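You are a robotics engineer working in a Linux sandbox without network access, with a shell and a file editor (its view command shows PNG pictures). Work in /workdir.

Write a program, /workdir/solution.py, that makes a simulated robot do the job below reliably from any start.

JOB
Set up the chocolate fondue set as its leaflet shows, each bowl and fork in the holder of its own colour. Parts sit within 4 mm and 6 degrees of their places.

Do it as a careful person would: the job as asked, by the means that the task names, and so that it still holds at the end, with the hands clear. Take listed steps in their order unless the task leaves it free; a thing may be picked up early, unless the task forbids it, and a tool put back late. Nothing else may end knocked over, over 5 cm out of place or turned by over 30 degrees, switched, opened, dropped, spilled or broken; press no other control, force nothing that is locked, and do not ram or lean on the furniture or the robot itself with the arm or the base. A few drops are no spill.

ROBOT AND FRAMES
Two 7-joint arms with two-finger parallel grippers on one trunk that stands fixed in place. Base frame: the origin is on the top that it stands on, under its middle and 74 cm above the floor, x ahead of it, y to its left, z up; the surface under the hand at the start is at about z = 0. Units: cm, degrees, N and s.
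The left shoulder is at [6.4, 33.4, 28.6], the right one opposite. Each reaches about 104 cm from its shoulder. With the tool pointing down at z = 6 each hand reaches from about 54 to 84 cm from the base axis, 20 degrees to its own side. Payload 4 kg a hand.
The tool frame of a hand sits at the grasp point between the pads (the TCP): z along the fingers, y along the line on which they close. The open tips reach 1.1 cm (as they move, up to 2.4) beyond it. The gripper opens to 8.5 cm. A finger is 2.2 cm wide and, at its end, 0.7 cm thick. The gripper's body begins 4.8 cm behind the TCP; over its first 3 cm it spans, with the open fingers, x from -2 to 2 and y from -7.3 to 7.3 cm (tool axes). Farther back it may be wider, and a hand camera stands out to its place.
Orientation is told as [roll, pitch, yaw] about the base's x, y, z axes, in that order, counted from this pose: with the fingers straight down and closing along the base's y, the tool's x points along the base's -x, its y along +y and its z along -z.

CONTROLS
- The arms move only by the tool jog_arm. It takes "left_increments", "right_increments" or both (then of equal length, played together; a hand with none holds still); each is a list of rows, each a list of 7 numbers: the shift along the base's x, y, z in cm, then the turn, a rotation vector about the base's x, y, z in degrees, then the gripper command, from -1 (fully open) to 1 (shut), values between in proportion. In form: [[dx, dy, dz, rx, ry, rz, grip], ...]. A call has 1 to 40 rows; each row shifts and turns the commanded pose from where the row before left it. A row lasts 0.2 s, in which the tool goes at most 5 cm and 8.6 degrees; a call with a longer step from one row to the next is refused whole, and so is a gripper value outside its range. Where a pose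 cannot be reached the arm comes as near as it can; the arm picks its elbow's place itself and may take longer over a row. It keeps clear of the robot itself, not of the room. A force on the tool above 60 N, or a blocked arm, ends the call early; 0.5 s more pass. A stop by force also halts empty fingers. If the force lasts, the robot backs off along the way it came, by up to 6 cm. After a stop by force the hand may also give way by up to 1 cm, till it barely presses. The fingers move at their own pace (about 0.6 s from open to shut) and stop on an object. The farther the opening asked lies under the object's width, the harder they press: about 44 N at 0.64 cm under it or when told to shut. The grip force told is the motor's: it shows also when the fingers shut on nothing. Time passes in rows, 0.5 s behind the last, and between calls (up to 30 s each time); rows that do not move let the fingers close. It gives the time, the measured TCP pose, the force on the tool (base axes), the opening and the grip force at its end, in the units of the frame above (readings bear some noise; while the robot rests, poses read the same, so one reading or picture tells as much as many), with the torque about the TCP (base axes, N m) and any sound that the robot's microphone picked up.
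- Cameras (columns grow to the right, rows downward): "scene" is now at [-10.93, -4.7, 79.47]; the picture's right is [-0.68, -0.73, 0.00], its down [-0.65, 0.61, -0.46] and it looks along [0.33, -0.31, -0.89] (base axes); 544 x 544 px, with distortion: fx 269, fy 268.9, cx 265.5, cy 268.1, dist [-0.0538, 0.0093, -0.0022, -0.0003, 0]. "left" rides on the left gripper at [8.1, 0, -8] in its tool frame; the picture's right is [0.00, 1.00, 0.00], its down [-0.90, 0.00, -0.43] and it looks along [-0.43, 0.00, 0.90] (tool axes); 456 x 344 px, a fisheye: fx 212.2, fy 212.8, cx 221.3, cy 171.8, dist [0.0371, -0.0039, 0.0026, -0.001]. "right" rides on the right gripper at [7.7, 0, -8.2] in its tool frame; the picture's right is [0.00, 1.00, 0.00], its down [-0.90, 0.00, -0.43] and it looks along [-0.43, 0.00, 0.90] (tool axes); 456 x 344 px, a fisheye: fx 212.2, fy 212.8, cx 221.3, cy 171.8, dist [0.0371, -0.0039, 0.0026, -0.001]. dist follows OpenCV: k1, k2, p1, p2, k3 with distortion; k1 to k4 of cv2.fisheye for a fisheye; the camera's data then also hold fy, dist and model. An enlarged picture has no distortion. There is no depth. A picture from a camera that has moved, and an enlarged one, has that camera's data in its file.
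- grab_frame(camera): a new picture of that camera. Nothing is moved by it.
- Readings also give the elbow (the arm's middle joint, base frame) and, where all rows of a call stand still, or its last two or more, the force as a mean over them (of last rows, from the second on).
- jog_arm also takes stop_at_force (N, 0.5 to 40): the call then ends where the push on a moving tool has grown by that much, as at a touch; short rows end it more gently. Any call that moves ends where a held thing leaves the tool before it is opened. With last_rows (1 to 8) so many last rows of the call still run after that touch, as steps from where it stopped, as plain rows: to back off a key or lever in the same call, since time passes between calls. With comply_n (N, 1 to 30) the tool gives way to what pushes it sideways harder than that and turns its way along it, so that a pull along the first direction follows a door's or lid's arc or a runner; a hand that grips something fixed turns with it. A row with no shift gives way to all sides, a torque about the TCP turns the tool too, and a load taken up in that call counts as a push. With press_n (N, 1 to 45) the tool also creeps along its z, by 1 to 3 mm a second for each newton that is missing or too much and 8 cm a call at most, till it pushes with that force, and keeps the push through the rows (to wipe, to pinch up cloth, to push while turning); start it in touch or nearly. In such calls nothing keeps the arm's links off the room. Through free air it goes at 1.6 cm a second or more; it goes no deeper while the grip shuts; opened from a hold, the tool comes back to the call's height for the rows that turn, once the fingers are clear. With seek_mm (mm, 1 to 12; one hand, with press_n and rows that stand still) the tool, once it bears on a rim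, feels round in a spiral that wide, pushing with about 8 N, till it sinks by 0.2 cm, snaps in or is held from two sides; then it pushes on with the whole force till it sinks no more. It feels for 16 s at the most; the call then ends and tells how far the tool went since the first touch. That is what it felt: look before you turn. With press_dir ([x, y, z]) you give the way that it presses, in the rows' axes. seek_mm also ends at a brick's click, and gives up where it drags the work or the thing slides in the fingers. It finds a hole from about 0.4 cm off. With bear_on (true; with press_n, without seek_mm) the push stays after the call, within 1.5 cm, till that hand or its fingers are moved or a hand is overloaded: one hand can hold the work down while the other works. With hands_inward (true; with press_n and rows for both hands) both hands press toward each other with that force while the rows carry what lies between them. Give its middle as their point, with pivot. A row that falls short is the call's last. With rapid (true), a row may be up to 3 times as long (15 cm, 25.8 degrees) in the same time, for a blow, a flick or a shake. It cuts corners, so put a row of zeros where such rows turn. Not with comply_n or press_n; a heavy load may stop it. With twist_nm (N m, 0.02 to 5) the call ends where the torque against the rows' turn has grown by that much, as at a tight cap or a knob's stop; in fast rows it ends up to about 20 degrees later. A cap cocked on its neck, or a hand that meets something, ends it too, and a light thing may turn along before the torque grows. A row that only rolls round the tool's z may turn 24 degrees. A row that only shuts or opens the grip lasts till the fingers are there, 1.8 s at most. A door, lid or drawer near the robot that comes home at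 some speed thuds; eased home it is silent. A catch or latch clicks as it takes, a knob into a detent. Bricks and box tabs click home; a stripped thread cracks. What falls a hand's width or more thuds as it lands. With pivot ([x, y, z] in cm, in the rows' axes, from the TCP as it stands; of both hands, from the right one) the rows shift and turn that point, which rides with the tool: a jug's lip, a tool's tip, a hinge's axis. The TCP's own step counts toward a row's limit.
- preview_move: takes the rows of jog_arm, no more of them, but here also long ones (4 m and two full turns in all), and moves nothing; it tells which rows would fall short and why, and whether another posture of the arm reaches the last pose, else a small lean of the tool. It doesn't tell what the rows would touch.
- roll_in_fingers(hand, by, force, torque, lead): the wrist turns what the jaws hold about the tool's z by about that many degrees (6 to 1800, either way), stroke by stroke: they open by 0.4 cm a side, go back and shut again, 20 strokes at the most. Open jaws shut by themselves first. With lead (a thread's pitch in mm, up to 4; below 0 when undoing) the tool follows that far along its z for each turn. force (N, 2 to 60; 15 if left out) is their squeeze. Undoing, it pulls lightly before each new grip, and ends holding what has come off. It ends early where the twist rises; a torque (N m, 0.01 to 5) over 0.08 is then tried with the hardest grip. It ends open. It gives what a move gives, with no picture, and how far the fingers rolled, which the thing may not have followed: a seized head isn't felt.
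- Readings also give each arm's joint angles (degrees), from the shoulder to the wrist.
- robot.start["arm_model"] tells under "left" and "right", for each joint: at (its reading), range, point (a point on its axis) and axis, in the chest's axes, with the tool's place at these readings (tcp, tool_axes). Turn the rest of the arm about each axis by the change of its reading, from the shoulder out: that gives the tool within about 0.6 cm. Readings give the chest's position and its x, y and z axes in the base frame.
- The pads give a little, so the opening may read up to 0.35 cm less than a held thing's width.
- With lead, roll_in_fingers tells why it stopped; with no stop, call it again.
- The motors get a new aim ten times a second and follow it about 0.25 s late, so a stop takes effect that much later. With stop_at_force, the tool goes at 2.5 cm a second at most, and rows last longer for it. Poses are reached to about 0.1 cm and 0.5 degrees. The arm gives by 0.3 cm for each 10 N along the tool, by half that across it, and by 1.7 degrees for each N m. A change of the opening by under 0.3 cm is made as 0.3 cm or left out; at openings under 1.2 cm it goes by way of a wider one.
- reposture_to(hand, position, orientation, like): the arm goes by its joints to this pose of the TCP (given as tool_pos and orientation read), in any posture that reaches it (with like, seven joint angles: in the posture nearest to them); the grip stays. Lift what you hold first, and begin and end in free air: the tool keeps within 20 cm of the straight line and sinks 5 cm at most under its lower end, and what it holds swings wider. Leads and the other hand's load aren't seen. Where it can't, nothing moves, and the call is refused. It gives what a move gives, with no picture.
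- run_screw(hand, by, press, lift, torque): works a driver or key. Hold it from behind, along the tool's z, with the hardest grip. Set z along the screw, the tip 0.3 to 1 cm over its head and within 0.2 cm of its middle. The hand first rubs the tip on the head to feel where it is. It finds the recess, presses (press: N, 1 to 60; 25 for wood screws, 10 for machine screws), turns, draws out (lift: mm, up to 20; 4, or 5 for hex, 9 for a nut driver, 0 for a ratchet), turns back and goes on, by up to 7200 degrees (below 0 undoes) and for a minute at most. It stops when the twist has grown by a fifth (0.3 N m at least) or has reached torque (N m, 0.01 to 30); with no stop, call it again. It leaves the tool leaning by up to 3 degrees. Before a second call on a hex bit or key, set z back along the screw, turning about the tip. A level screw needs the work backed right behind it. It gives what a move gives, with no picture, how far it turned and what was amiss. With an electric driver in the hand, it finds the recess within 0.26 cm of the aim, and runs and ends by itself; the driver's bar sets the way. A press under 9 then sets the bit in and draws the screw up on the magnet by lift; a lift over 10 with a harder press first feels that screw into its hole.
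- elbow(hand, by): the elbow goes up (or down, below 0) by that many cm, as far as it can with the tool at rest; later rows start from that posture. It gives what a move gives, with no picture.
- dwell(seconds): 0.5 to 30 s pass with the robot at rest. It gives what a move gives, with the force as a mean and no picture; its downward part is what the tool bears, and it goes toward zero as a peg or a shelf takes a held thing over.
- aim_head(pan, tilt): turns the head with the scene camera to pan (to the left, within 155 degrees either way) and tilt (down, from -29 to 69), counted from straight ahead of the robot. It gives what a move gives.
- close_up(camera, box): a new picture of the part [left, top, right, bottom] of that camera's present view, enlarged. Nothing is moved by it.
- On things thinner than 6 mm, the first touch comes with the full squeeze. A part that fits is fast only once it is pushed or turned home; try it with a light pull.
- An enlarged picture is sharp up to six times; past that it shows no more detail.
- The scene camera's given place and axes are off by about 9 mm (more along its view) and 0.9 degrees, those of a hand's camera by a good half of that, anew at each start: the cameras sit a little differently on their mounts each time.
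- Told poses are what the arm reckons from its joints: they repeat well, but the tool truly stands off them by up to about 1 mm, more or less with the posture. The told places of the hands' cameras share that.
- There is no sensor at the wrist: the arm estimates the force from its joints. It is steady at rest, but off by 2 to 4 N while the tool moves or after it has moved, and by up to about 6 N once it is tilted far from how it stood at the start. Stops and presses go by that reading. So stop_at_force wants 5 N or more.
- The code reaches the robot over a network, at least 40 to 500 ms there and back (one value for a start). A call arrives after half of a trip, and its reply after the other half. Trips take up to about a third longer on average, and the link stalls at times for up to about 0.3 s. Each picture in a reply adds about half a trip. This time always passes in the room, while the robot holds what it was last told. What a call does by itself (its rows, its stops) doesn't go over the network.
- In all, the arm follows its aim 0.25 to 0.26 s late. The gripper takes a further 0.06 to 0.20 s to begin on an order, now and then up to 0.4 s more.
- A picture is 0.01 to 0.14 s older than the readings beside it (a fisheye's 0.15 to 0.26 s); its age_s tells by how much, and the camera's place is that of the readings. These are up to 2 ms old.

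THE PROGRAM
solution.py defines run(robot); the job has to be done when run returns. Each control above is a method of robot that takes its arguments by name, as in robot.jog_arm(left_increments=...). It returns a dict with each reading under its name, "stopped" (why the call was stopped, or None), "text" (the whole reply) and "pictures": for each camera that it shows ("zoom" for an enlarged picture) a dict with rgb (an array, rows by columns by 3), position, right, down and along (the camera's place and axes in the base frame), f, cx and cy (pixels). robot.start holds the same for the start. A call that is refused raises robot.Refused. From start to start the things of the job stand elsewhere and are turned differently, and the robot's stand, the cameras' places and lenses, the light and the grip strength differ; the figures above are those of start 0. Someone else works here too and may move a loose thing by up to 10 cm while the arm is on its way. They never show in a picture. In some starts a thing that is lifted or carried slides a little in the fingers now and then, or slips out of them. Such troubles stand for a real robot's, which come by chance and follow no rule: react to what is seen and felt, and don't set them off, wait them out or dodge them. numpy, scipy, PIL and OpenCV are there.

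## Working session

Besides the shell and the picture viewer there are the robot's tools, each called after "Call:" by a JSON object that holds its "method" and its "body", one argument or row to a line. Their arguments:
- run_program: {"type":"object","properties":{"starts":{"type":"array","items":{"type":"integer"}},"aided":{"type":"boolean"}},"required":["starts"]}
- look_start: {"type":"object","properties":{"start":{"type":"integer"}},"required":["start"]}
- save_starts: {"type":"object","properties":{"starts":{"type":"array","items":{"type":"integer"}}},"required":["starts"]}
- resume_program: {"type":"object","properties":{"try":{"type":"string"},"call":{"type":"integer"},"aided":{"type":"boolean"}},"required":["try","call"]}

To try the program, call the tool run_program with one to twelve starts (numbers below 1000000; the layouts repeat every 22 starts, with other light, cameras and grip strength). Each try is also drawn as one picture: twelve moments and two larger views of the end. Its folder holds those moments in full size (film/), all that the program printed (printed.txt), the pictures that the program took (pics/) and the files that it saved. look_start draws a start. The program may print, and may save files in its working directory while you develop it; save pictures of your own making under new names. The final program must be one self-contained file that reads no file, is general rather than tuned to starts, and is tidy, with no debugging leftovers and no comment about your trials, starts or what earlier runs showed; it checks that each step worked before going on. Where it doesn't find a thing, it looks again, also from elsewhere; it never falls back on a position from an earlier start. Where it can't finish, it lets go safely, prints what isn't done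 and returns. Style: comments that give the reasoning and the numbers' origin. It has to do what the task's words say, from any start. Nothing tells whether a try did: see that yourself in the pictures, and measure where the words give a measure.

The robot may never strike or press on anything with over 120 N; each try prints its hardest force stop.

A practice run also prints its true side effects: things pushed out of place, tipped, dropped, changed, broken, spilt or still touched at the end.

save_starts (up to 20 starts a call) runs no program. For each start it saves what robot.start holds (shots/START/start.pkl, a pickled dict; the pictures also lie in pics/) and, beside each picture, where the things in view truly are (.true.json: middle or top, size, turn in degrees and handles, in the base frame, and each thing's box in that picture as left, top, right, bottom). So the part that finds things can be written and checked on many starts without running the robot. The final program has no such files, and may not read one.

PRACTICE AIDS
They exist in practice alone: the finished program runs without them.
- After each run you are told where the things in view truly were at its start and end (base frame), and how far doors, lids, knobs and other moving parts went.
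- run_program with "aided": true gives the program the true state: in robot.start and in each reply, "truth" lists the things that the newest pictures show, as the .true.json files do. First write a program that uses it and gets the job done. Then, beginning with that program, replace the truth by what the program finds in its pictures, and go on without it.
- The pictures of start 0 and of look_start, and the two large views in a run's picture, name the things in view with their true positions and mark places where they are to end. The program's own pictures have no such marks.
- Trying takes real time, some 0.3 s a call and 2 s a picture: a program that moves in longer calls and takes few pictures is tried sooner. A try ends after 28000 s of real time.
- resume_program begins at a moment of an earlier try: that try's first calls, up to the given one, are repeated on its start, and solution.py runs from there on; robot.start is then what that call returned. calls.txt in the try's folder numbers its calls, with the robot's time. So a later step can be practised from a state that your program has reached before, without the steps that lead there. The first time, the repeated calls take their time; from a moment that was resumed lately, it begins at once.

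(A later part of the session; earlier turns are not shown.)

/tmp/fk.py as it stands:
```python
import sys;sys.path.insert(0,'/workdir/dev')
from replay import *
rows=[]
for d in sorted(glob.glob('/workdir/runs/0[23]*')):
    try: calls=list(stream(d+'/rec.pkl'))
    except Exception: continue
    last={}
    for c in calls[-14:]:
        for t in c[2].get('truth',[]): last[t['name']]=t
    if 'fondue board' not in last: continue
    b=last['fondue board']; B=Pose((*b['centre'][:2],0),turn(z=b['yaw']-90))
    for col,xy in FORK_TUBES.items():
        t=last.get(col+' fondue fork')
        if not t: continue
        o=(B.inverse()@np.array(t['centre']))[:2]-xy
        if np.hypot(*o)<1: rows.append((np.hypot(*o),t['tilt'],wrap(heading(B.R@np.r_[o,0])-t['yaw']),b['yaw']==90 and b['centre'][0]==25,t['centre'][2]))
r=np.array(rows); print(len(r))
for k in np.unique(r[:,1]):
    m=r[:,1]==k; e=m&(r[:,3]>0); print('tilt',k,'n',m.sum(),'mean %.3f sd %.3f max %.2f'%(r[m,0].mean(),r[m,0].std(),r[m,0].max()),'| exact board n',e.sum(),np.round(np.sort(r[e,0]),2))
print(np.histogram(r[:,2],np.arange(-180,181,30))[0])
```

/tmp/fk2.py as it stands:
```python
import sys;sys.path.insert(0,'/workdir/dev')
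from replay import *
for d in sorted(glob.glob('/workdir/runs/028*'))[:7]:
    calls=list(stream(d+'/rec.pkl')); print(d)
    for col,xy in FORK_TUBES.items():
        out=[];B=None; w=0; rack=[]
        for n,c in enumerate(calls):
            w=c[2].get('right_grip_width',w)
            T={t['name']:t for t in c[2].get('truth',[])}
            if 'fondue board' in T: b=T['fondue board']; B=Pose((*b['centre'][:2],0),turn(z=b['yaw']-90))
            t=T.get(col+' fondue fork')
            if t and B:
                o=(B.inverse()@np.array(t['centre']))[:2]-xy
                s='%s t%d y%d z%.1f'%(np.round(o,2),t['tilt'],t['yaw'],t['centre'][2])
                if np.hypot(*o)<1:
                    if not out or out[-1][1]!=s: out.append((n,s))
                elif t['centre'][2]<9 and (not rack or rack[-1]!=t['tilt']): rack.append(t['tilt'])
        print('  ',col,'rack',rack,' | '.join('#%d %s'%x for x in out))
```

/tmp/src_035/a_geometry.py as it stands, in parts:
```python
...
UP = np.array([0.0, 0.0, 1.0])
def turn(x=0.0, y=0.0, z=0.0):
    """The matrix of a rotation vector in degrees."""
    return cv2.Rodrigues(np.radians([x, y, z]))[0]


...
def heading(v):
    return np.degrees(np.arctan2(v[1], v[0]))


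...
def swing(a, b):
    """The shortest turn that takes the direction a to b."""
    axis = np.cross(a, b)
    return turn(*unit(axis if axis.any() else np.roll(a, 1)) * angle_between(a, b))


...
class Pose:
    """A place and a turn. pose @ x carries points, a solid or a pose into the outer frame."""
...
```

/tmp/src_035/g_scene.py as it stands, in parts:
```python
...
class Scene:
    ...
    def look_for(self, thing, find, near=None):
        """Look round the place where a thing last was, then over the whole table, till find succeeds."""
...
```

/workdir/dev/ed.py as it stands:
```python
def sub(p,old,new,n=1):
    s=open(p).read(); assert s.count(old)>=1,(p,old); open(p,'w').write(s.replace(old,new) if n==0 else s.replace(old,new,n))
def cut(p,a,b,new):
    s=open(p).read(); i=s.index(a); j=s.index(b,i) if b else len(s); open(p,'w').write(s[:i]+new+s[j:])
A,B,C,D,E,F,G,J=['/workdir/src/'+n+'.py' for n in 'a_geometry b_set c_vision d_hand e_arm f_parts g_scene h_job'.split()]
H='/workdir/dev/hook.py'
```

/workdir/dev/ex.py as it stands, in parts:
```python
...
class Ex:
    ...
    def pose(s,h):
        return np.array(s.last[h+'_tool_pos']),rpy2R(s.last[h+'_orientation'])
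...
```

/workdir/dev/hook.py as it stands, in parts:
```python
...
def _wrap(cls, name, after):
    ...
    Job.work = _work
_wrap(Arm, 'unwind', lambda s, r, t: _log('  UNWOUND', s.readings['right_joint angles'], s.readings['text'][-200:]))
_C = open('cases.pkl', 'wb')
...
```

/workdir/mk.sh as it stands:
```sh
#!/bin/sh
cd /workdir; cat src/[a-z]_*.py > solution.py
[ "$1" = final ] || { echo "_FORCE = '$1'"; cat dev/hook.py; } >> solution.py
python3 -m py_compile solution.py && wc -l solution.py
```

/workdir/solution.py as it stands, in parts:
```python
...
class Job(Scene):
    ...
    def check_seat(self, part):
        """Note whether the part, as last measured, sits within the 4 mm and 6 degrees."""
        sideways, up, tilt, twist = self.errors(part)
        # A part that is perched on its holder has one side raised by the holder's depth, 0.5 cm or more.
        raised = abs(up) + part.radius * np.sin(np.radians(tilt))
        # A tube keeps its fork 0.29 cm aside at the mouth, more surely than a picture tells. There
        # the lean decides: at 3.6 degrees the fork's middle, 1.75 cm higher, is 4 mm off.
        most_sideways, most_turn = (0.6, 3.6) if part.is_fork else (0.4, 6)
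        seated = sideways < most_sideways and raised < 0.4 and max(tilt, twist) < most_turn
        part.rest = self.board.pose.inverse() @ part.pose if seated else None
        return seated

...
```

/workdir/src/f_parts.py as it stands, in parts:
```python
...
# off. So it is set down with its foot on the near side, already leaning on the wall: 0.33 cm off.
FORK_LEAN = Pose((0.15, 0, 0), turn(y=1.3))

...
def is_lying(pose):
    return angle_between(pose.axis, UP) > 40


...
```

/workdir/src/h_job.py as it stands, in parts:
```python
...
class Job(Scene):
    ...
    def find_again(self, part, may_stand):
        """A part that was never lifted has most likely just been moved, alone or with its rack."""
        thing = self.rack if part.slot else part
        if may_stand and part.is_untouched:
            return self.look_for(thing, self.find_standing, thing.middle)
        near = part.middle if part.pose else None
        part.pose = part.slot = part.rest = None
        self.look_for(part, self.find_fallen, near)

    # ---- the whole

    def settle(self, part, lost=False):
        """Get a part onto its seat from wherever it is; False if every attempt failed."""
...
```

```bash
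cd /workdir; sed -i "s#glob.glob('/workdir/runs/028\*'))\[:7\]#glob.glob('/workdir/runs/%s*'%sys.argv[1]))#; s/if np.hypot(\*o)<1:/if np.hypot(*o)<1 and t['centre'][2]<10:/" /tmp/fk2.py; python3 /tmp/fk2.py 036; grep -h "SEAT.*fork\|!!" runs/036*/log.txt; sed -i "s#runs/0\[23\]\*'#runs/%s*'%sys.argv[1]#" /tmp/fk.py; python3 /tmp/fk.py 036
```

```text
/workdir/runs/036_start25
   blue rack [] 
   red rack [3] #346 [ 0.1  -0.37] t1 y18 z9.4 | #350 [ 0.1  -0.27] t1 y18 z9.4
   yellow rack [3] #370 [ 0.01 -0.33] t1 y19 z9.4
   green rack [3, 4] #393 [ 0.21 -0.26] t1 y58 z9.4 | #397 [ 0.21 -0.16] t1 y58 z9.4
/workdir/runs/036_start26
   blue rack [] 
   red rack [3, 4] #325 [-0.1 -0.3] t1 y-9 z9.4 | #329 [-0.  -0.3] t2 y-9 z9.4 | #349 [-0.1 -0.3] t2 y-9 z9.4
   yellow rack [3] #349 [ 0.2 -0.1] t1 y50 z9.4 | #353 [ 0.3 -0.2] t2 y50 z9.4
   green rack [3] #372 [ 0.1 -0.2] t1 y30 z9.4 | #376 [ 0.2 -0.3] t2 y31 z9.4
/workdir/runs/036_start28
   blue rack [] 
   red rack [3, 4] #330 [-0.1 -0.3] t1 y-20 z9.3 | #334 [-0.1 -0.3] t1 y-20 z9.4
   yellow rack [3, 4] #354 [ 0.1 -0.3] t1 y20 z9.4
   green rack [3, 4] #377 [ 0.1 -0.3] t1 y30 z9.4 | #381 [ 0.1 -0.3] t1 y29 z9.4
/workdir/runs/036_start29
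   blue rack [] 
   red rack [3, 4, 3] #323 [-0.  -0.3] t1 y0 z9.4 | #327 [-0.  -0.4] t3 y0 z9.3
   yellow rack [3, 4] #347 [ 0.1 -0.3] t2 y20 z9.4
   green rack [3] #370 [-0.  -0.3] t1 y20 z9.4 | #371 [ 0.1 -0.3] t1 y20 z9.4
/workdir/runs/036_start32
   blue rack [] 
   red rack [3] #346 [-0.3  -0.26] t1 y-18 z9.4 | #347 [-0.2  -0.27] t1 y-18 z9.4 | #371 [-0.3  -0.26] t1 y-18 z9.4
   yellow rack [3, 4] #371 [ 0.09 -0.13] t1 y22 z9.4 | #375 [ 0.08 -0.33] t3 y22 z9.3
   green rack [3] #396 [-0.01 -0.16] t1 y22 z9.4 | #400 [ 0.08 -0.26] t2 y22 z9.4
/workdir/runs/036_start34
   blue rack [] 
   red rack [3] #333 [-0.1 -0.2] t1 y-13 z9.4 | #358 [-0.1 -0.2] t2 y-13 z9.4 | #381 [-0.1 -0.3] t2 y-13 z9.4
   yellow rack [3] #357 [ 0.1 -0.2] t1 y40 z9.4 | #361 [ 0.2 -0.3] t2 y40 z9.4
   green rack [3] #380 [ 0.2 -0.3] t1 y24 z9.4 | #384 [ 0.1 -0.3] t1 y24 z9.4
  !! Setback in take : it is not where it was
  SEAT blue fork True [0.27 0.04 1.82 0.  ]
  SEAT red fork True [0.31 0.11 1.24 0.  ]
  SEAT yellow fork True [0.23 0.05 1.34 0.  ]
  SEAT green fork True [ 0.19 -0.09  1.6   0.  ]
  SEAT blue fork True [0.27 0.12 1.6  0.  ]
  SEAT red fork True [0.31 0.1  1.22 0.  ]
  SEAT yellow fork True [0.31 0.08 1.52 0.  ]
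  SEAT green fork True [0.26 0.16 1.6  0.  ]
  SEAT blue fork True [0.28 0.03 2.84 0.  ]
  SEAT red fork True [ 0.3  -0.02  1.92  0.  ]
  SEAT yellow fork True [ 0.27 -0.05  1.78  0.  ]
  SEAT green fork True [0.27 0.01 2.08 0.  ]
  SEAT blue fork True [0.33 0.1  2.38 0.  ]
  SEAT red fork True [0.39 0.05 1.26 0.  ]
  SEAT yellow fork True [0.26 0.1  1.9  0.  ]
  SEAT green fork True [0.12 0.05 3.01 0.  ]
  SEAT blue fork True [ 0.26 -0.04  1.25  0.  ]
  SEAT red fork True [ 0.28 -0.01  0.97  0.  ]
  SEAT yellow fork True [0.26 0.06 1.27 0.  ]
  SEAT green fork True [0.26 0.03 1.19 0.  ]
  SEAT blue fork True [0.31 0.1  1.4  0.  ]
  SEAT red fork True [0.28 0.11 1.21 0.  ]
  SEAT yellow fork True [0.23 0.28 1.63 0.  ]
  SEAT green fork True [0.29 0.22 1.1  0.  ]
  SEAT blue fork True [ 0.26 -0.01  1.97  0.  ]
  SEAT red fork True [ 0.31 -0.02  2.69  0.  ]
  SEAT yellow fork True [0.27 0.03 1.76 0.  ]
  SEAT green fork True [ 0.26 -0.02  1.    0.  ]
  SEAT blue fork True [0.27 0.04 2.03 0.  ]
  SEAT red fork True [0.31 0.02 2.81 0.  ]
  SEAT yellow fork True [0.29 0.13 2.09 0.  ]
  SEAT green fork True [0.25 0.05 1.34 0.  ]
  !! Setback in take : it is not where it was
  SEAT blue fork True [ 0.24 -0.04  1.34  0.  ]
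  SEAT red fork True [ 0.24 -0.04  1.31  0.  ]
  SEAT yellow fork True [0.28 0.03 3.18 0.  ]
  SEAT green fork True [0.25 0.04 2.13 0.  ]
  SEAT blue fork True [ 0.35 -0.06  1.5   0.  ]
  SEAT red fork True [0.3  0.   1.36 0.  ]
  SEAT yellow fork True [0.28 0.07 3.31 0.  ]
  SEAT green fork True [0.23 0.06 2.23 0.  ]
  SEAT blue fork True [ 0.27 -0.04  1.48  0.  ]
  SEAT red fork True [ 0.23 -0.02  1.57  0.  ]
  SEAT yellow fork True [ 0.29 -0.01  1.53  0.  ]
  SEAT green fork True [ 0.26 -0.    1.44  0.  ]
  SEAT blue fork True [ 0.29 -0.02  1.69  0.  ]
  SEAT red fork True [0.25 0.01 1.7  0.  ]
  SEAT yellow fork True [0.28 0.05 1.57 0.  ]
  SEAT green fork True [0.26 0.06 1.55 0.  ]
18
tilt 1.0 n 9 mean 0.318 sd 0.035 max 0.40 | exact board n 5 [0.32 0.32 0.32 0.32 0.32]
tilt 2.0 n 7 mean 0.329 sd 0.030 max 0.36 | exact board n 6 [0.32 0.32 0.32 0.36 0.36 0.36]
tilt 3.0 n 2 mean 0.369 sd 0.031 max 0.40 | exact board n 1 [0.4]
[ 0  0 14  4  0  0  0  0  0  0  0  0]
```

```bash
cd /workdir; python3 - <<'EOF'
import sys; sys.path.insert(0,'dev')
from ed import *
sub(J,'''        self.look_for(part, self.find_fallen, near)

''','''        self.look_for(part, self.find_fallen, near)
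        if part.is_fork and not is_lying(part.pose):    # its lean tells how its prongs are turned
            part.pose = Pose(part.pose.p, swing(UP, part.pose.axis) @ turn(z=heading(part.pose.axis)))

''')
sub(F,"FORK_LEAN = Pose((0.15, 0, 0), turn(y=1.3))","FORK_LEAN = Pose((0.18, 0, 0), turn(y=1.2))")
sub(H,'''_wrap(Arm, 'unwind',''','''if 'BADLEAN' in _FORCE:
    _put = Job.put
    def _put2(s, part):
        keep = part.lean
        if part.is_fork and part.name[0] in 'by' and not hasattr(part, 'bad'):
            part.bad = 1; part.lean = Pose((-0.22, 0, 0), turn(y=4))
        try: _put(s, part)
        finally: part.lean = keep
    Job.put = _put2
_wrap(Arm, 'unwind',''')
EOF
./mk.sh 'BADLEAN|red fork'
```

```text
1962 solution.py
```

Call:
{"method": "run_program", "body": {
  "starts": [26,29,24,41],
  "aided": true
}}

```text
start 26: the program ran to its end; ended at 976 s after 584 calls; force stops 0; side effects: none; picture: runs/037_start26/film.png
truly, at the start (base frame, cm): fondue board middle [25.0, -31.5, 3.8], turned 90.0 degrees; burner cup middle [40.4, -38.5, 1.1], turned -22.0 degrees; tea light middle [25.6, -49.9, 0.8], turned 80.0 degrees; stand leg middle [19.2, -9.4, 4.6], turned 80.0 degrees; stand leg middle [20.1, -4.5, 4.6], turned 80.0 degrees; stand leg middle [20.9, 0.4, 4.6], turned 80.0 degrees; pot ring middle [22.7, -61.2, 0.9], turned 90.0 degrees; fondue pot middle [8.4, -57.0, 3.3], turned -3.0 degrees; fondue pot lid middle [38.1, -56.5, 1.8], turned 104.0 degrees; green dip bowl middle [34.9, -4.1, 1.6], turned 60.0 degrees; green fondue fork middle [15.0, -5.9, 8.5], turned 80.0 degrees; yellow dip bowl middle [41.9, -20.3, 1.6], turned 49.0 degrees; yellow fondue fork middle [15.8, -1.4, 8.5], turned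 80.0 degrees; red dip bowl middle [32.0, 6.3, 1.6], turned 11.0 degrees; red fondue fork middle [16.6, 3.1, 8.5], turned 80.0 degrees; blue dip bowl middle [5.1, -21.0, 1.6], turned 72.0 degrees
truly, at the end (base frame, cm): fondue board middle [25.0, -31.5, 3.8], turned 90.0 degrees; burner cup middle [25.0, -31.5, 2.7], turned -9.0 degrees; tea light middle [24.9, -31.5, 3.8], turned 131.0 degrees; stand leg middle [27.6, -27.0, 5.4], turned 100.0 degrees; stand leg middle [19.8, -31.5, 5.4], turned 100.0 degrees; stand leg middle [27.6, -36.0, 5.4], turned 60.0 degrees; pot ring middle [25.0, -31.5, 8.8], turned -150.0 degrees; fondue pot middle [27.6, -31.5, 12.4], turned 90.0 degrees; fondue pot lid middle [25.0, -31.5, 16.9], turned 137.0 degrees; green dip bowl middle [32.6, -22.0, 3.2], turned 43.0 degrees; green fondue fork middle [27.0, -20.6, 9.4], turned 31.0 degrees; yellow dip bowl middle [17.5, -21.9, 3.2], turned 64.0 degrees; yellow fondue fork middle [23.3, -20.4, 9.4], turned 59.0 degrees; red dip bowl middle [32.6, -41.0, 3.2], turned 54.0 degrees; red fondue fork middle [26.5, -42.7, 9.4], turned -164.0 degrees; blue dip bowl middle [17.5, -41.1, 3.2], turned -45.0 degrees
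The fondue set is set up.

start 29: the program ran to its end; ended at 967 s after 568 calls; force stops 0; side effects: none; picture: runs/037_start29/film.png
truly, at the start (base frame, cm): fondue board middle [25.0, -46.5, 3.8], turned 90.0 degrees; burner cup middle [6.3, -53.2, 1.1], turned 15.0 degrees; tea light middle [40.6, -68.3, 0.8], turned 106.0 degrees; stand leg middle [27.5, -21.3, 4.6], turned 74.0 degrees; stand leg middle [28.9, -16.5, 4.6], turned 74.0 degrees; stand leg middle [30.2, -11.7, 4.6], turned 74.0 degrees; pot ring middle [23.8, -76.3, 0.9], turned 93.0 degrees; fondue pot middle [8.5, -71.2, 3.3], turned 13.0 degrees; fondue pot lid middle [39.6, -79.9, 1.8], turned 125.0 degrees; green dip bowl middle [40.9, -28.1, 1.6], turned -61.0 degrees; green fondue fork middle [23.7, -17.4, 8.5], turned 74.0 degrees; yellow dip bowl middle [41.1, -8.9, 1.6], turned -15.0 degrees; yellow fondue fork middle [24.9, -13.0, 8.5], turned 74.0 degrees; red dip bowl middle [41.8, -44.9, 1.6], turned -32.0 degrees; red fondue fork middle [26.2, -8.5, 8.5], turned 74.0 degrees; blue dip bowl middle [39.9, -18.0, 1.6], turned -29.0 degrees
truly, at the end (base frame, cm): fondue board middle [25.0, -46.5, 3.8], turned 90.0 degrees; tea light middle [25.1, -46.4, 3.8], turned 125.0 degrees; stand leg middle [27.6, -42.0, 5.4], turned 60.0 degrees; stand leg middle [19.8, -46.5, 5.4], turned 40.0 degrees; stand leg middle [27.6, -51.0, 5.4], turned 31.0 degrees; pot ring middle [25.1, -46.5, 8.8], turned 90.0 degrees; fondue pot middle [27.5, -46.4, 12.4], turned 90.0 degrees; fondue pot lid middle [25.1, -46.4, 16.9], turned 143.0 degrees; green dip bowl middle [32.5, -36.9, 3.2], turned -81.0 degrees; green fondue fork middle [27.0, -35.6, 9.4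], turned 21.0 degrees; yellow dip bowl middle [17.5, -36.9, 3.2], turned 56.0 degrees; yellow fondue fork middle [23.2, -35.6, 9.4], turned 16.0 degrees; red dip bowl middle [32.4, -56.0, 3.2], turned -50.0 degrees; red fondue fork middle [26.7, -57.4, 9.3], turned 32.0 degrees; blue dip bowl middle [17.4, -56.0, 3.2], turned 169.0 degrees; blue fondue fork middle [23.0, -58.0, 9.4], turned -12.0 degrees
The fondue set is set up.

start 24: the program ran to its end; ended at 897 s after 512 calls; force stops 0; side effects: none; picture: runs/037_start24/film.png
truly, at the start (base frame, cm): fondue board middle [28.6, -51.5, 3.8], turned 90.0 degrees; burner cup middle [33.6, -73.0, 1.1], turned 91.0 degrees; tea light middle [12.9, -62.8, 0.8], turned -6.0 degrees; stand leg middle [19.6, -31.0, 4.6], turned 90.0 degrees; stand leg middle [19.6, -26.0, 4.6], turned 90.0 degrees; stand leg middle [19.6, -21.0, 4.6], turned 90.0 degrees; pot ring middle [22.7, -81.2, 0.9], turned 90.0 degrees; fondue pot middle [8.4, -74.7, 3.3], turned -2.0 degrees; fondue pot lid middle [38.1, -84.6, 1.8], turned 56.0 degrees; green dip bowl middle [40.4, -25.9, 1.6], turned 114.0 degrees; green fondue fork middle [14.9, -28.3, 8.5], turned 90.0 degrees; yellow dip bowl middle [31.6, -23.2, 1.6], turned -61.0 degrees; yellow fondue fork middle [14.9, -23.7, 8.5], turned 90.0 degrees; red dip bowl middle [7.8, -43.1, 1.6], turned -146.0 degrees; red fondue fork middle [14.9, -19.1, 8.5], turned 90.0 degrees; blue dip bowl middle [27.1, -32.7, 1.6], turned -129.0 degrees
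truly, at the end (base frame, cm): fondue board middle [28.6, -51.5, 3.8], turned 90.0 degrees; burner cup middle [28.7, -51.5, 2.7], turned 150.0 degrees; stand leg middle [31.3, -47.0, 5.4], turned 58.0 degrees; stand leg middle [23.4, -51.5, 5.4], turned 38.0 degrees; stand leg middle [31.2, -56.1, 5.4], turned 38.0 degrees; pot ring middle [28.6, -51.6, 8.8], turned 89.0 degrees; fondue pot middle [31.2, -51.5, 12.4], turned 89.0 degrees; fondue pot lid middle [28.7, -51.5, 16.9], turned 75.0 degrees; green dip bowl middle [36.3, -42.1, 3.2], turned 112.0 degrees; green fondue fork middle [30.9, -40.6, 9.4], turned 58.0 degrees; yellow dip bowl middle [21.3, -42.0, 3.2], turned -96.0 degrees; yellow fondue fork middle [26.9, -40.6, 9.4], turned 17.0 degrees; red dip bowl middle [36.1, -61.0, 3.2], turned -97.0 degrees; red fondue fork middle [30.5, -62.4, 9.4], turned -11.0 degrees; blue dip bowl middle [21.1, -61.1, 3.2], turned 50.0 degrees; blue fondue fork middle [26.8, -63.0, 9.4], turned 29.0 degrees
The fondue set is set up.

start 41: the program ran to its end; ended at 1358 s after 667 calls; force stops 0; side effects: none; picture: runs/037_start41/film.png
truly, at the start (base frame, cm): fondue board middle [24.3, -34.6, 3.8], turned 86.0 degrees; burner cup middle [40.3, -42.5, 1.1], turned 0.0 degrees; tea light middle [33.1, -53.9, 0.8], turned 102.0 degrees; stand leg middle [15.7, -9.9, 4.6], turned 84.0 degrees; stand leg middle [16.3, -4.9, 4.6], turned 84.0 degrees; stand leg middle [16.8, 0.1, 4.6], turned 84.0 degrees; pot ring middle [22.0, -62.5, 0.9], turned 94.0 degrees; fondue pot middle [7.5, -58.1, 3.3], turned -175.0 degrees; fondue pot lid middle [37.9, -65.8, 1.8], turned -36.0 degrees; green dip bowl middle [35.1, -9.0, 1.6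], turned 33.0 degrees; green fondue fork middle [11.3, -6.7, 8.5], turned 84.0 degrees; yellow dip bowl middle [28.6, 3.3, 1.6], turned 149.0 degrees; yellow fondue fork middle [11.8, -2.1, 8.5], turned 84.0 degrees; red dip bowl middle [5.2, -23.0, 1.6], turned 117.0 degrees; red fondue fork middle [12.3, 2.5, 8.5], turned 84.0 degrees; blue dip bowl middle [41.7, -18.5, 1.6], turned -154.0 degrees
truly, at the end (base frame, cm): fondue board middle [24.3, -34.6, 3.8], turned 86.0 degrees; burner cup middle [24.4, -34.5, 2.7], turned 12.0 degrees; tea light middle [24.4, -34.5, 3.8], turned 142.0 degrees; stand leg middle [27.2, -30.3, 5.4], turned 86.0 degrees; stand leg middle [19.1, -34.2, 5.4], turned 86.0 degrees; stand leg middle [26.6, -39.2, 5.4], turned 56.0 degrees; pot ring middle [24.4, -34.6, 8.8], turned -154.0 degrees; fondue pot middle [26.8, -34.7, 12.4], turned 86.0 degrees; fondue pot lid middle [24.4, -34.5, 16.9], turned 3.0 degrees; green dip bowl middle [32.6, -25.6, 3.2], turned 9.0 degrees; green fondue fork middle [27.1, -23.7, 9.4], turned 27.0 degrees; yellow dip bowl middle [17.6, -24.5, 3.2], turned -157.0 degrees; yellow fondue fork middle [23.5, -23.5, 9.4], turned 34.0 degrees; red dip bowl middle [31.1, -44.6, 3.2], turned 41.0 degrees; red fondue fork middle [15.8, 7.8, 0.6], turned -81.0 degrees; blue dip bowl middle [16.2, -43.4, 3.2], turned 142.0 degrees
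Not done: red fork
```

```bash
cd /workdir; python3 /tmp/fk2.py 037 | cut -c1-330; for s in 26 29 24 41; do echo "--- $s"; sed -n '/== blue fork/,$p' runs/037_start$s/log.txt | grep "SEAT.*fork\|!!\|REFIND\|DROP\|ASIDE\|DRAG\|== .*no grip" | cut -c1-150; done; grep -h -A1 "^  PUT lid" runs/037*/log.txt | grep PUT
```

```text
/workdir/runs/037_start24
   blue rack [] 
   red rack [3, 4] #416 [-0.1  0.2] t1 y-11 z9.3 | #420 [-0.   0.3] t1 y-11 z9.4
   yellow rack [3] #440 [ 0.2 -0.4] t4 y19 z9.3 | #474 [ 0.3 -0.3] t4 y19 z9.3 | #481 [ 0.2 -0.3] t1 y17 z9.4 | #485 [ 0.2 -0.3] t2 y17 z9.4
   green rack [3, 4] #504 [ 0.4 -0.2] t1 y58 z9.4 | #505 [ 0.4 -0.3] t2 y58 z9.4
/workdir/runs/037_start26
   blue rack [] 
   red rack [3, 92] #447 [0.7 0.3] t5 y-161 z9.3 | #451 [0.7 0.3] t6 y-161 z9.3 | #488 [-0.4 -0.1] t3 y-164 z9.4 | #492 [-0.4 -0. ] t3 y-164 z9.4
   yellow rack [3] #512 [ 0.2 -0.2] t4 y50 z9.3 | #516 [ 0.3 -0.3] t5 y50 z9.3 | #553 [ 0.2 -0.1] t1 y59 z9.4
   green rack [3] #576 [ 0.1 -0.2] t1 y30 z9.4 | #577 [ 0.1 -0.2] t1 y31 z9.4 | #580 [ 0.1 -0.3] t2 y31 z9.4
/workdir/runs/037_start29
   blue rack [] 
   red rack [3, 4, 90] #454 [-0.3 -0. ] t2 y32 z9.4 | #458 [-0.2  0.3] t3 y32 z9.3
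   yellow rack [3, 4] #496 [ 0.2 -0.3] t4 y21 z9.3 | #530 [ 0.1 -0.4] t5 y18 z9.3 | #537 [ 0.1 -0.3] t1 y16 z9.4 | #541 [ 0.1 -0.3] t2 y16 z9.4
   green rack [3, 4] #560 [-0.  -0.3] t1 y21 z9.4 | #564 [ 0.1 -0.3] t2 y21 z9.4
/workdir/runs/037_start41
   blue rack [] 
   red rack [3, 90] 
   yellow rack [3, 4] #595 [ 0.23 -0.19] t4 y36 z9.3 | #599 [ 0.43 -0.28] t5 y38 z9.3 | #636 [ 0.32 -0.08] t1 y34 z9.4 | #640 [ 0.33 -0.18] t2 y34 z9.4
   green rack [3] #659 [ 0.13 -0.13] t1 y27 z9.4
--- 26
  SEAT blue fork False [0.28 0.   4.23 0.  ]
  !! Setback in put : it does not sit right
  REFIND blue fork True #327 [ 22.91 -42.56   1.55] tilt 3.9 [] cpu 6.6
  SEAT blue fork False [ 0.34 -0.1   3.88  0.  ]
  SEAT blue fork True [ 0.27 -0.02  1.05  0.  ]
  DROP
  !! Setback in travel : FORCED the held thing left the tool
  REFIND red fork True #380 [21.33 -2.5   0.6 ] tilt 90.0 [([27.6, -7.1, 0.9], 92)] cpu 6.5
  SEAT red fork False [ 0.66 -0.04  2.96  0.  ]
  !! Setback in put : it does not sit right
  REFIND red fork True #473 [ 28.18 -42.08   1.61] tilt 5.4 [([27.6, -42.4, 9.3], 6)] cpu 5.7
  SEAT red fork False [0.85 0.05 5.59 0.  ]
  SEAT red fork True [0.3  0.   3.13 0.  ]
  SEAT yellow fork False [ 0.31 -0.01  5.31  0.  ]
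  !! Setback in put : it does not sit right
  REFIND yellow fork True #538 [ 22.82 -20.24   1.57] tilt 5.2 [([23.4, -20.6, 9.3], 5)] cpu 4.9
  SEAT yellow fork False [ 0.32 -0.07  5.13  0.  ]
  SEAT yellow fork True [ 0.22 -0.03  1.25  0.  ]
  SEAT green fork True [ 0.26 -0.    1.86  0.  ]
--- 29
  SEAT blue fork False [ 0.27 -0.03  4.39  0.  ]
  !! Setback in put : it does not sit right
  REFIND blue fork True #351 [ 22.98 -57.56   1.55] tilt 4.2 [] cpu 3.4
  SEAT blue fork False [ 0.31 -0.11  4.14  0.  ]
  SEAT blue fork True [ 0.27 -0.02  1.95  0.  ]
  DROP
  !! Setback in travel : FORCED the held thing left the tool
  REFIND red fork True #404 [ 37.11 -26.7    0.6 ] tilt 90.0 [([41.2, -33.3, 0.6], 90)] cpu 5.7
  !! Setback in hover : it cannot be set in as it is held
  ASIDE -90 8.7 [ 39.75 -80.31   0.89] tilt 90.0 cpu 1.6
  REFIND red fork True #438 [ 39.8 -80.4   0.6] tilt 90.0 [([32.2, -80.4, 0.6], 90)] cpu 5.7
  SEAT red fork False [ 0.26 -0.05  4.05  0.  ]
  !! Setback in put : it does not sit right
  REFIND red fork True #480 [ 26.82 -57.75   1.6 ] tilt 2.7 [([26.7, -57.4, 9.3], 3)] cpu 5.5
  SEAT red fork True [ 0.34 -0.    2.78  0.  ]
  SEAT yellow fork False [0.29 0.01 4.06 0.  ]
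  !! Setback in put : it does not sit right
  REFIND yellow fork True #522 [ 23.05 -35.2    1.59] tilt 4.0 [([23.3, -35.6, 9.3], 4)] cpu 5.9
  SEAT yellow fork False [ 0.28 -0.03  3.91  0.  ]
  SEAT yellow fork True [0.26 0.02 1.64 0.  ]
  SEAT green fork True [ 0.28 -0.02  1.95  0.  ]
--- 24
  SEAT blue fork False [ 0.23 -0.05  3.8   0.  ]
  !! Setback in put : it does not sit right
  REFIND blue fork True #347 [ 26.73 -62.53   1.23] tilt 3.8 [] cpu 6.2
  SEAT blue fork False [ 0.28 -0.4   3.7   0.  ]
  SEAT blue fork True [0.24 0.01 1.56 0.  ]
  DROP
  !! Setback in travel : FORCED the held thing left the tool
  REFIND red fork True #400 [ 14.44 -19.04   0.94] tilt 3.7 [([14.0, -19.3, 8.6], 4)] cpu 4.8
  SEAT red fork True [0.26 0.08 1.62 0.  ]
  SEAT yellow fork False [0.22 0.04 4.05 0.  ]
  !! Setback in put : it does not sit right
  REFIND yellow fork True #466 [ 26.86 -40.16   1.91] tilt 3.7 [([26.9, -40.7, 9.3], 4)] cpu 4.8
  SEAT yellow fork False [0.26 0.29 3.69 0.  ]
  SEAT yellow fork True [ 0.24 -0.06  1.41  0.  ]
  SEAT green fork True [ 0.22 -0.11  1.59  0.  ]
--- 41
  SEAT blue fork False [ 0.3  -0.02  4.04  0.  ]
  !! Setback in put : it does not sit right
  REFIND blue fork True #328 [ 21.79 -45.44   1.55] tilt 4.1 [] cpu 6.6
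  SEAT blue fork False [ 0.28 -0.1   4.07  0.  ]
  SEAT blue fork True [ 0.29 -0.02  1.81  0.  ]
  DROP
  !! Setback in travel : FORCED the held thing left the tool
  REFIND red fork True #383 [4.45 4.62 1.01] tilt 91.8 [([12.1, 6.0, 0.6], 90)] cpu 5.9
== red fork #383 no grip [4.45 4.62 1.01] tilt 91.8 cpu 1.5
== red fork #383 no grip [7.4  5.17 1.01] tilt 91.8 cpu 1.5
  DRAG 65.1 (np.float64(1.2), 0.8, -0.42, 180, np.int64(18), np.int64(-24)) [ 5.9  1.1 -0. ] cpu 5.4
  !! Setback in take : there is no room to take it
  REFIND red fork True #409 [9.66 6.35 0.6 ] tilt 90.0 [([17.3, 7.5, 0.6], 90)] cpu 5.5
== red fork #409 no grip [9.66 6.35 0.6 ] tilt 90.0 cpu 1.6
== red fork #409 no grip [12.63  6.8   0.6 ] tilt 90.0 cpu 1.6
== red fork #409 no grip [15.6   7.25  0.6 ] tilt 90.0 cpu 1.5
== red fork #409 no grip [18.56  7.69  0.6 ] tilt 90.0 cpu 1.5
== red fork #409 no grip [6.7  5.91 0.6 ] tilt 90.0 cpu 1.6
== red fork #409 no grip [3.73 5.46 0.6 ] tilt 90.0 cpu 1.5
  DRAG 105.6 (np.float64(1.2), 0, -0.42, 180, np.int64(9), np.int64(-24)) [ 2.97  0.45 -0.  ] cpu 8.4
  !! Setback in take : there is no room to take it
  REFIND red fork True #435 [12.37  7.2   0.6 ] tilt 90.0 [([20.1, 8.2, 0.6], 90)] cpu 5.7
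== red fork #435 no grip [12.37  7.2   0.6 ] tilt 90.0 cpu 1.7
== red fork #435 no grip [15.34  7.59  0.6 ] tilt 90.0 cpu 1.7
== red fork #435 no grip [18.32  7.98  0.6 ] tilt 90.0 cpu 1.8
== red fork #435 no grip [21.29  8.37  0.6 ] tilt 90.0 cpu 1.6
== red fork #435 no grip [9.4  6.81 0.6 ] tilt 90.0 cpu 1.7
== red fork #435 no grip [6.42 6.42 0.6 ] tilt 90.0 cpu 1.8
== red fork #435 no grip [3.45 6.02 0.6 ] tilt 90.0 cpu 1.7
  DRAG 105.6 (np.float64(1.2), 0, -0.42, 180, np.int64(9), np.int64(-24)) [-2.97 -0.39  0.  ] cpu 11.1
  !! Setback in take : there is no room to take it
  REFIND red fork True #462 [9.99 6.95 0.6 ] tilt 90.0 [([17.7, 7.8, 0.6], 90)] cpu 5.8
== red fork #462 no grip [9.99 6.95 0.6 ] tilt 90.0 cpu 1.7
== red fork #462 no grip [12.97  7.3   0.6 ] tilt 90.0 cpu 1.7
== red fork #462 no grip [15.95  7.65  0.6 ] tilt 90.0 cpu 1.7
== red fork #462 no grip [18.93  8.01  0.6 ] tilt 90.0 cpu 1.6
== red fork #462 no grip [7.02 6.6  0.6 ] tilt 90.0 cpu 1.7
== red fork #462 no grip [4.04 6.25 0.6 ] tilt 90.0 cpu 1.7
  DRAG 105.6 (np.float64(1.2), 0.8, -0.42, 180, np.int64(9), np.int64(-24)) [-2.98 -0.35  0.  ] cpu 9.2
  !! Setback in take : there is no room to take it
  REFIND red fork True #489 [7.69 6.72 0.6 ] tilt 90.0 [([15.4, 7.6, 0.6], 90)] cpu 5.7
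== red fork #489 no grip [7.69 6.72 0.6 ] tilt 90.0 cpu 1.5
== red fork #489 no grip [10.67  7.08  0.6 ] tilt 90.0 cpu 1.6
== red fork #489 no grip [13.65  7.44  0.6 ] tilt 90.0 cpu 1.5
== red fork #489 no grip [16.63  7.8   0.6 ] tilt 90.0 cpu 1.5
== red fork #489 no grip [4.71 6.35 0.6 ] tilt 90.0 cpu 1.5
  DRAG 105.6 (np.float64(1.2), 0, -0.42, 180, np.int64(9), np.int64(-24)) [ 2.98  0.36 -0.  ] cpu 6.9
  !! Setback in take : there is no room to take it
  REFIND red fork True #516 [10.26  7.12  0.6 ] tilt 90.0 [([17.9, 8.1, 0.6], 90)] cpu 5.7
== red fork #516 no grip [10.26  7.12  0.6 ] tilt 90.0 cpu 1.5
== red fork #516 no grip [13.23  7.52  0.6 ] tilt 90.0 cpu 1.5
== red fork #516 no grip [16.2   7.92  0.6 ] tilt 90.0 cpu 1.5
== red fork #516 no grip [19.17  8.32  0.6 ] tilt 90.0 cpu 1.5
== red fork #516 no grip [7.28 6.71 0.6 ] tilt 90.0 cpu 1.6
== red fork #516 no grip [4.31 6.31 0.6 ] tilt 90.0 cpu 1.5
  DRAG 105.6 (np.float64(1.2), 0, -0.42, 180, np.int64(9), np.int64(-24)) [-2.97 -0.4   0.  ] cpu 8.3
  !! Setback in take : there is no room to take it
  REFIND red fork True #543 [8.   7.02 0.6 ] tilt 90.0 [([15.7, 8.0, 0.6], 90)] cpu 5.7
== red fork #543 no grip [8.   7.02 0.6 ] tilt 90.0 cpu 1.6
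== red fork #543 no grip [10.98  7.42  0.6 ] tilt 90.0 cpu 1.6
== red fork #543 no grip [13.95  7.81  0.6 ] tilt 90.0 cpu 1.6
== red fork #543 no grip [16.92  8.2   0.6 ] tilt 90.0 cpu 1.5
== red fork #543 no grip [5.03 6.63 0.6 ] tilt 90.0 cpu 1.6
  DRAG 105.6 (np.float64(1.2), -0.8, -0.42, 180, np.int64(9), np.int64(-24)) [ 2.97  0.39 -0.  ] cpu 7.0
  !! Setback in take : there is no room to take it
  REFIND red fork True #569 [10.46  7.05  0.6 ] tilt 90.0 [([18.1, 8.3, 0.6], 90)] cpu 5.5
== red fork #569 no grip [10.46  7.05  0.6 ] tilt 90.0 cpu 1.5
== red fork #569 no grip [13.42  7.52  0.6 ] tilt 90.0 cpu 1.5
== red fork #569 no grip [16.38  7.99  0.6 ] tilt 90.0 cpu 1.4
== red fork #569 no grip [19.35  8.47  0.6 ] tilt 90.0 cpu 1.4
== red fork #569 no grip [7.49 6.58 0.6 ] tilt 90.0 cpu 1.5
== red fork #569 no grip [4.53 6.11 0.6 ] tilt 90.0 cpu 1.5
  DRAG 105.7 (np.float64(1.2), 0, -0.42, 180, np.int64(9), np.int64(-24)) [-2.96 -0.47  0.  ] cpu 8.0
  !! Setback in take : there is no room to take it
  !! GAVE UP red fork t=1203
  SEAT yellow fork False [ 0.3  -0.    5.54  0.  ]
  !! Setback in put : it does not sit right
  REFIND yellow fork True #621 [ 23.07 -22.96   1.5 ] tilt 5.7 [([23.6, -23.6, 9.3], 5)] cpu 5.0
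  SEAT yellow fork False [ 0.27 -0.11  5.62  0.  ]
  SEAT yellow fork True [0.29 0.01 2.05 0.  ]
  SEAT green fork True [0.2  0.01 1.1  0.  ]
  PUT lid t=528
  PUT lid t=477
  PUT lid t=506
  PUT lid t=514
```

```bash
cd /workdir; python3 - <<'EOF'
import sys; sys.path.insert(0,'dev')
from ed import *
sub(J,"(0.6, 3.6) if part.is_fork","(0.5, 3.6) if part.is_fork")
EOF
awk 'length>120' src/*.py; ./mk.sh final; cp solution.py /tmp/final_038.py; grep -n "truth\|open(\|pickle\|_FORCE" solution.py; diff /tmp/final_035.py solution.py
```

```text
1805 solution.py
1028a1029,1032
> # A fork cannot stand on its two prongs: it tips across them, along its x, till the shaft has used up
> # its 0.29 cm of play at the tube's mouth. With its foot on the far side, its middle would be 0.45 cm
> # off. So it is set down with its foot on the near side, already leaning on the wall: 0.33 cm off.
> FORK_LEAN = Pose((0.18, 0, 0), turn(y=1.2))
1077a1082,1083
>         # How it is turned in its holder before it is let go, and by how much the fingers then open.
>         self.lean, self.release = (FORK_LEAN, 1.8) if self.is_fork else (Pose(), 1.0)
1452c1458
<         return cheapest(*((self.ease_of(tool, width + 1, solids), tool) for tool in tools))
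---
>         return cheapest(*((self.ease_of(tool, width + part.release, solids), tool) for tool in tools))
1586,1587c1592
<         # A part that is perched on its holder has one side raised by the holder's depth, 0.5 cm or
<         # more. A fork leans in its tube, which puts it up to 0.25 cm farther aside.
---
>         # A part that is perched on its holder has one side raised by the holder's depth, 0.5 cm or more.
1589c1594,1597
<         seated = sideways < 0.4 + 0.04 * part.depth and raised < 0.4 and max(tilt, twist) < 6
---
>         # A tube keeps its fork 0.29 cm aside at the mouth, more surely than a picture tells. There
>         # the lean decides: at 3.6 degrees the fork's middle, 1.75 cm higher, is 4 mm off.
>         most_sideways, most_turn = (0.5, 3.6) if part.is_fork else (0.4, 6)
>         seated = sideways < most_sideways and raised < 0.4 and max(tilt, twist) < most_turn
1633,1634c1641,1642
<     def let_go(self):
<         self.arm.set_opening(self.arm.width + 1.0)
---
>     def let_go(self, wider=1.0):
>         self.arm.set_opening(self.arm.width + wider)
1644c1652,1653
<             arm.touch(tool.shifted(-0.2 * UP), pace=0.25)
---
>             leaned = tool @ self.held @ part.lean @ self.held.inverse()
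>             arm.touch(tool.shifted(part.depth / 2 * UP), leaned.shifted(-0.2 * UP), pace=0.25)
1650,1651c1659,1660
<         part.pose = self.aligned(part, arm.tool) @ self.held
<         self.let_go()
---
>         part.pose = self.aligned(part, arm.tool) @ self.held @ part.lean
>         self.let_go(part.release)
1740a1750,1751
>         if part.is_fork and not is_lying(part.pose):    # its lean tells how its prongs are turned
>             part.pose = Pose(part.pose.p, swing(UP, part.pose.axis) @ turn(z=heading(part.pose.axis)))
```

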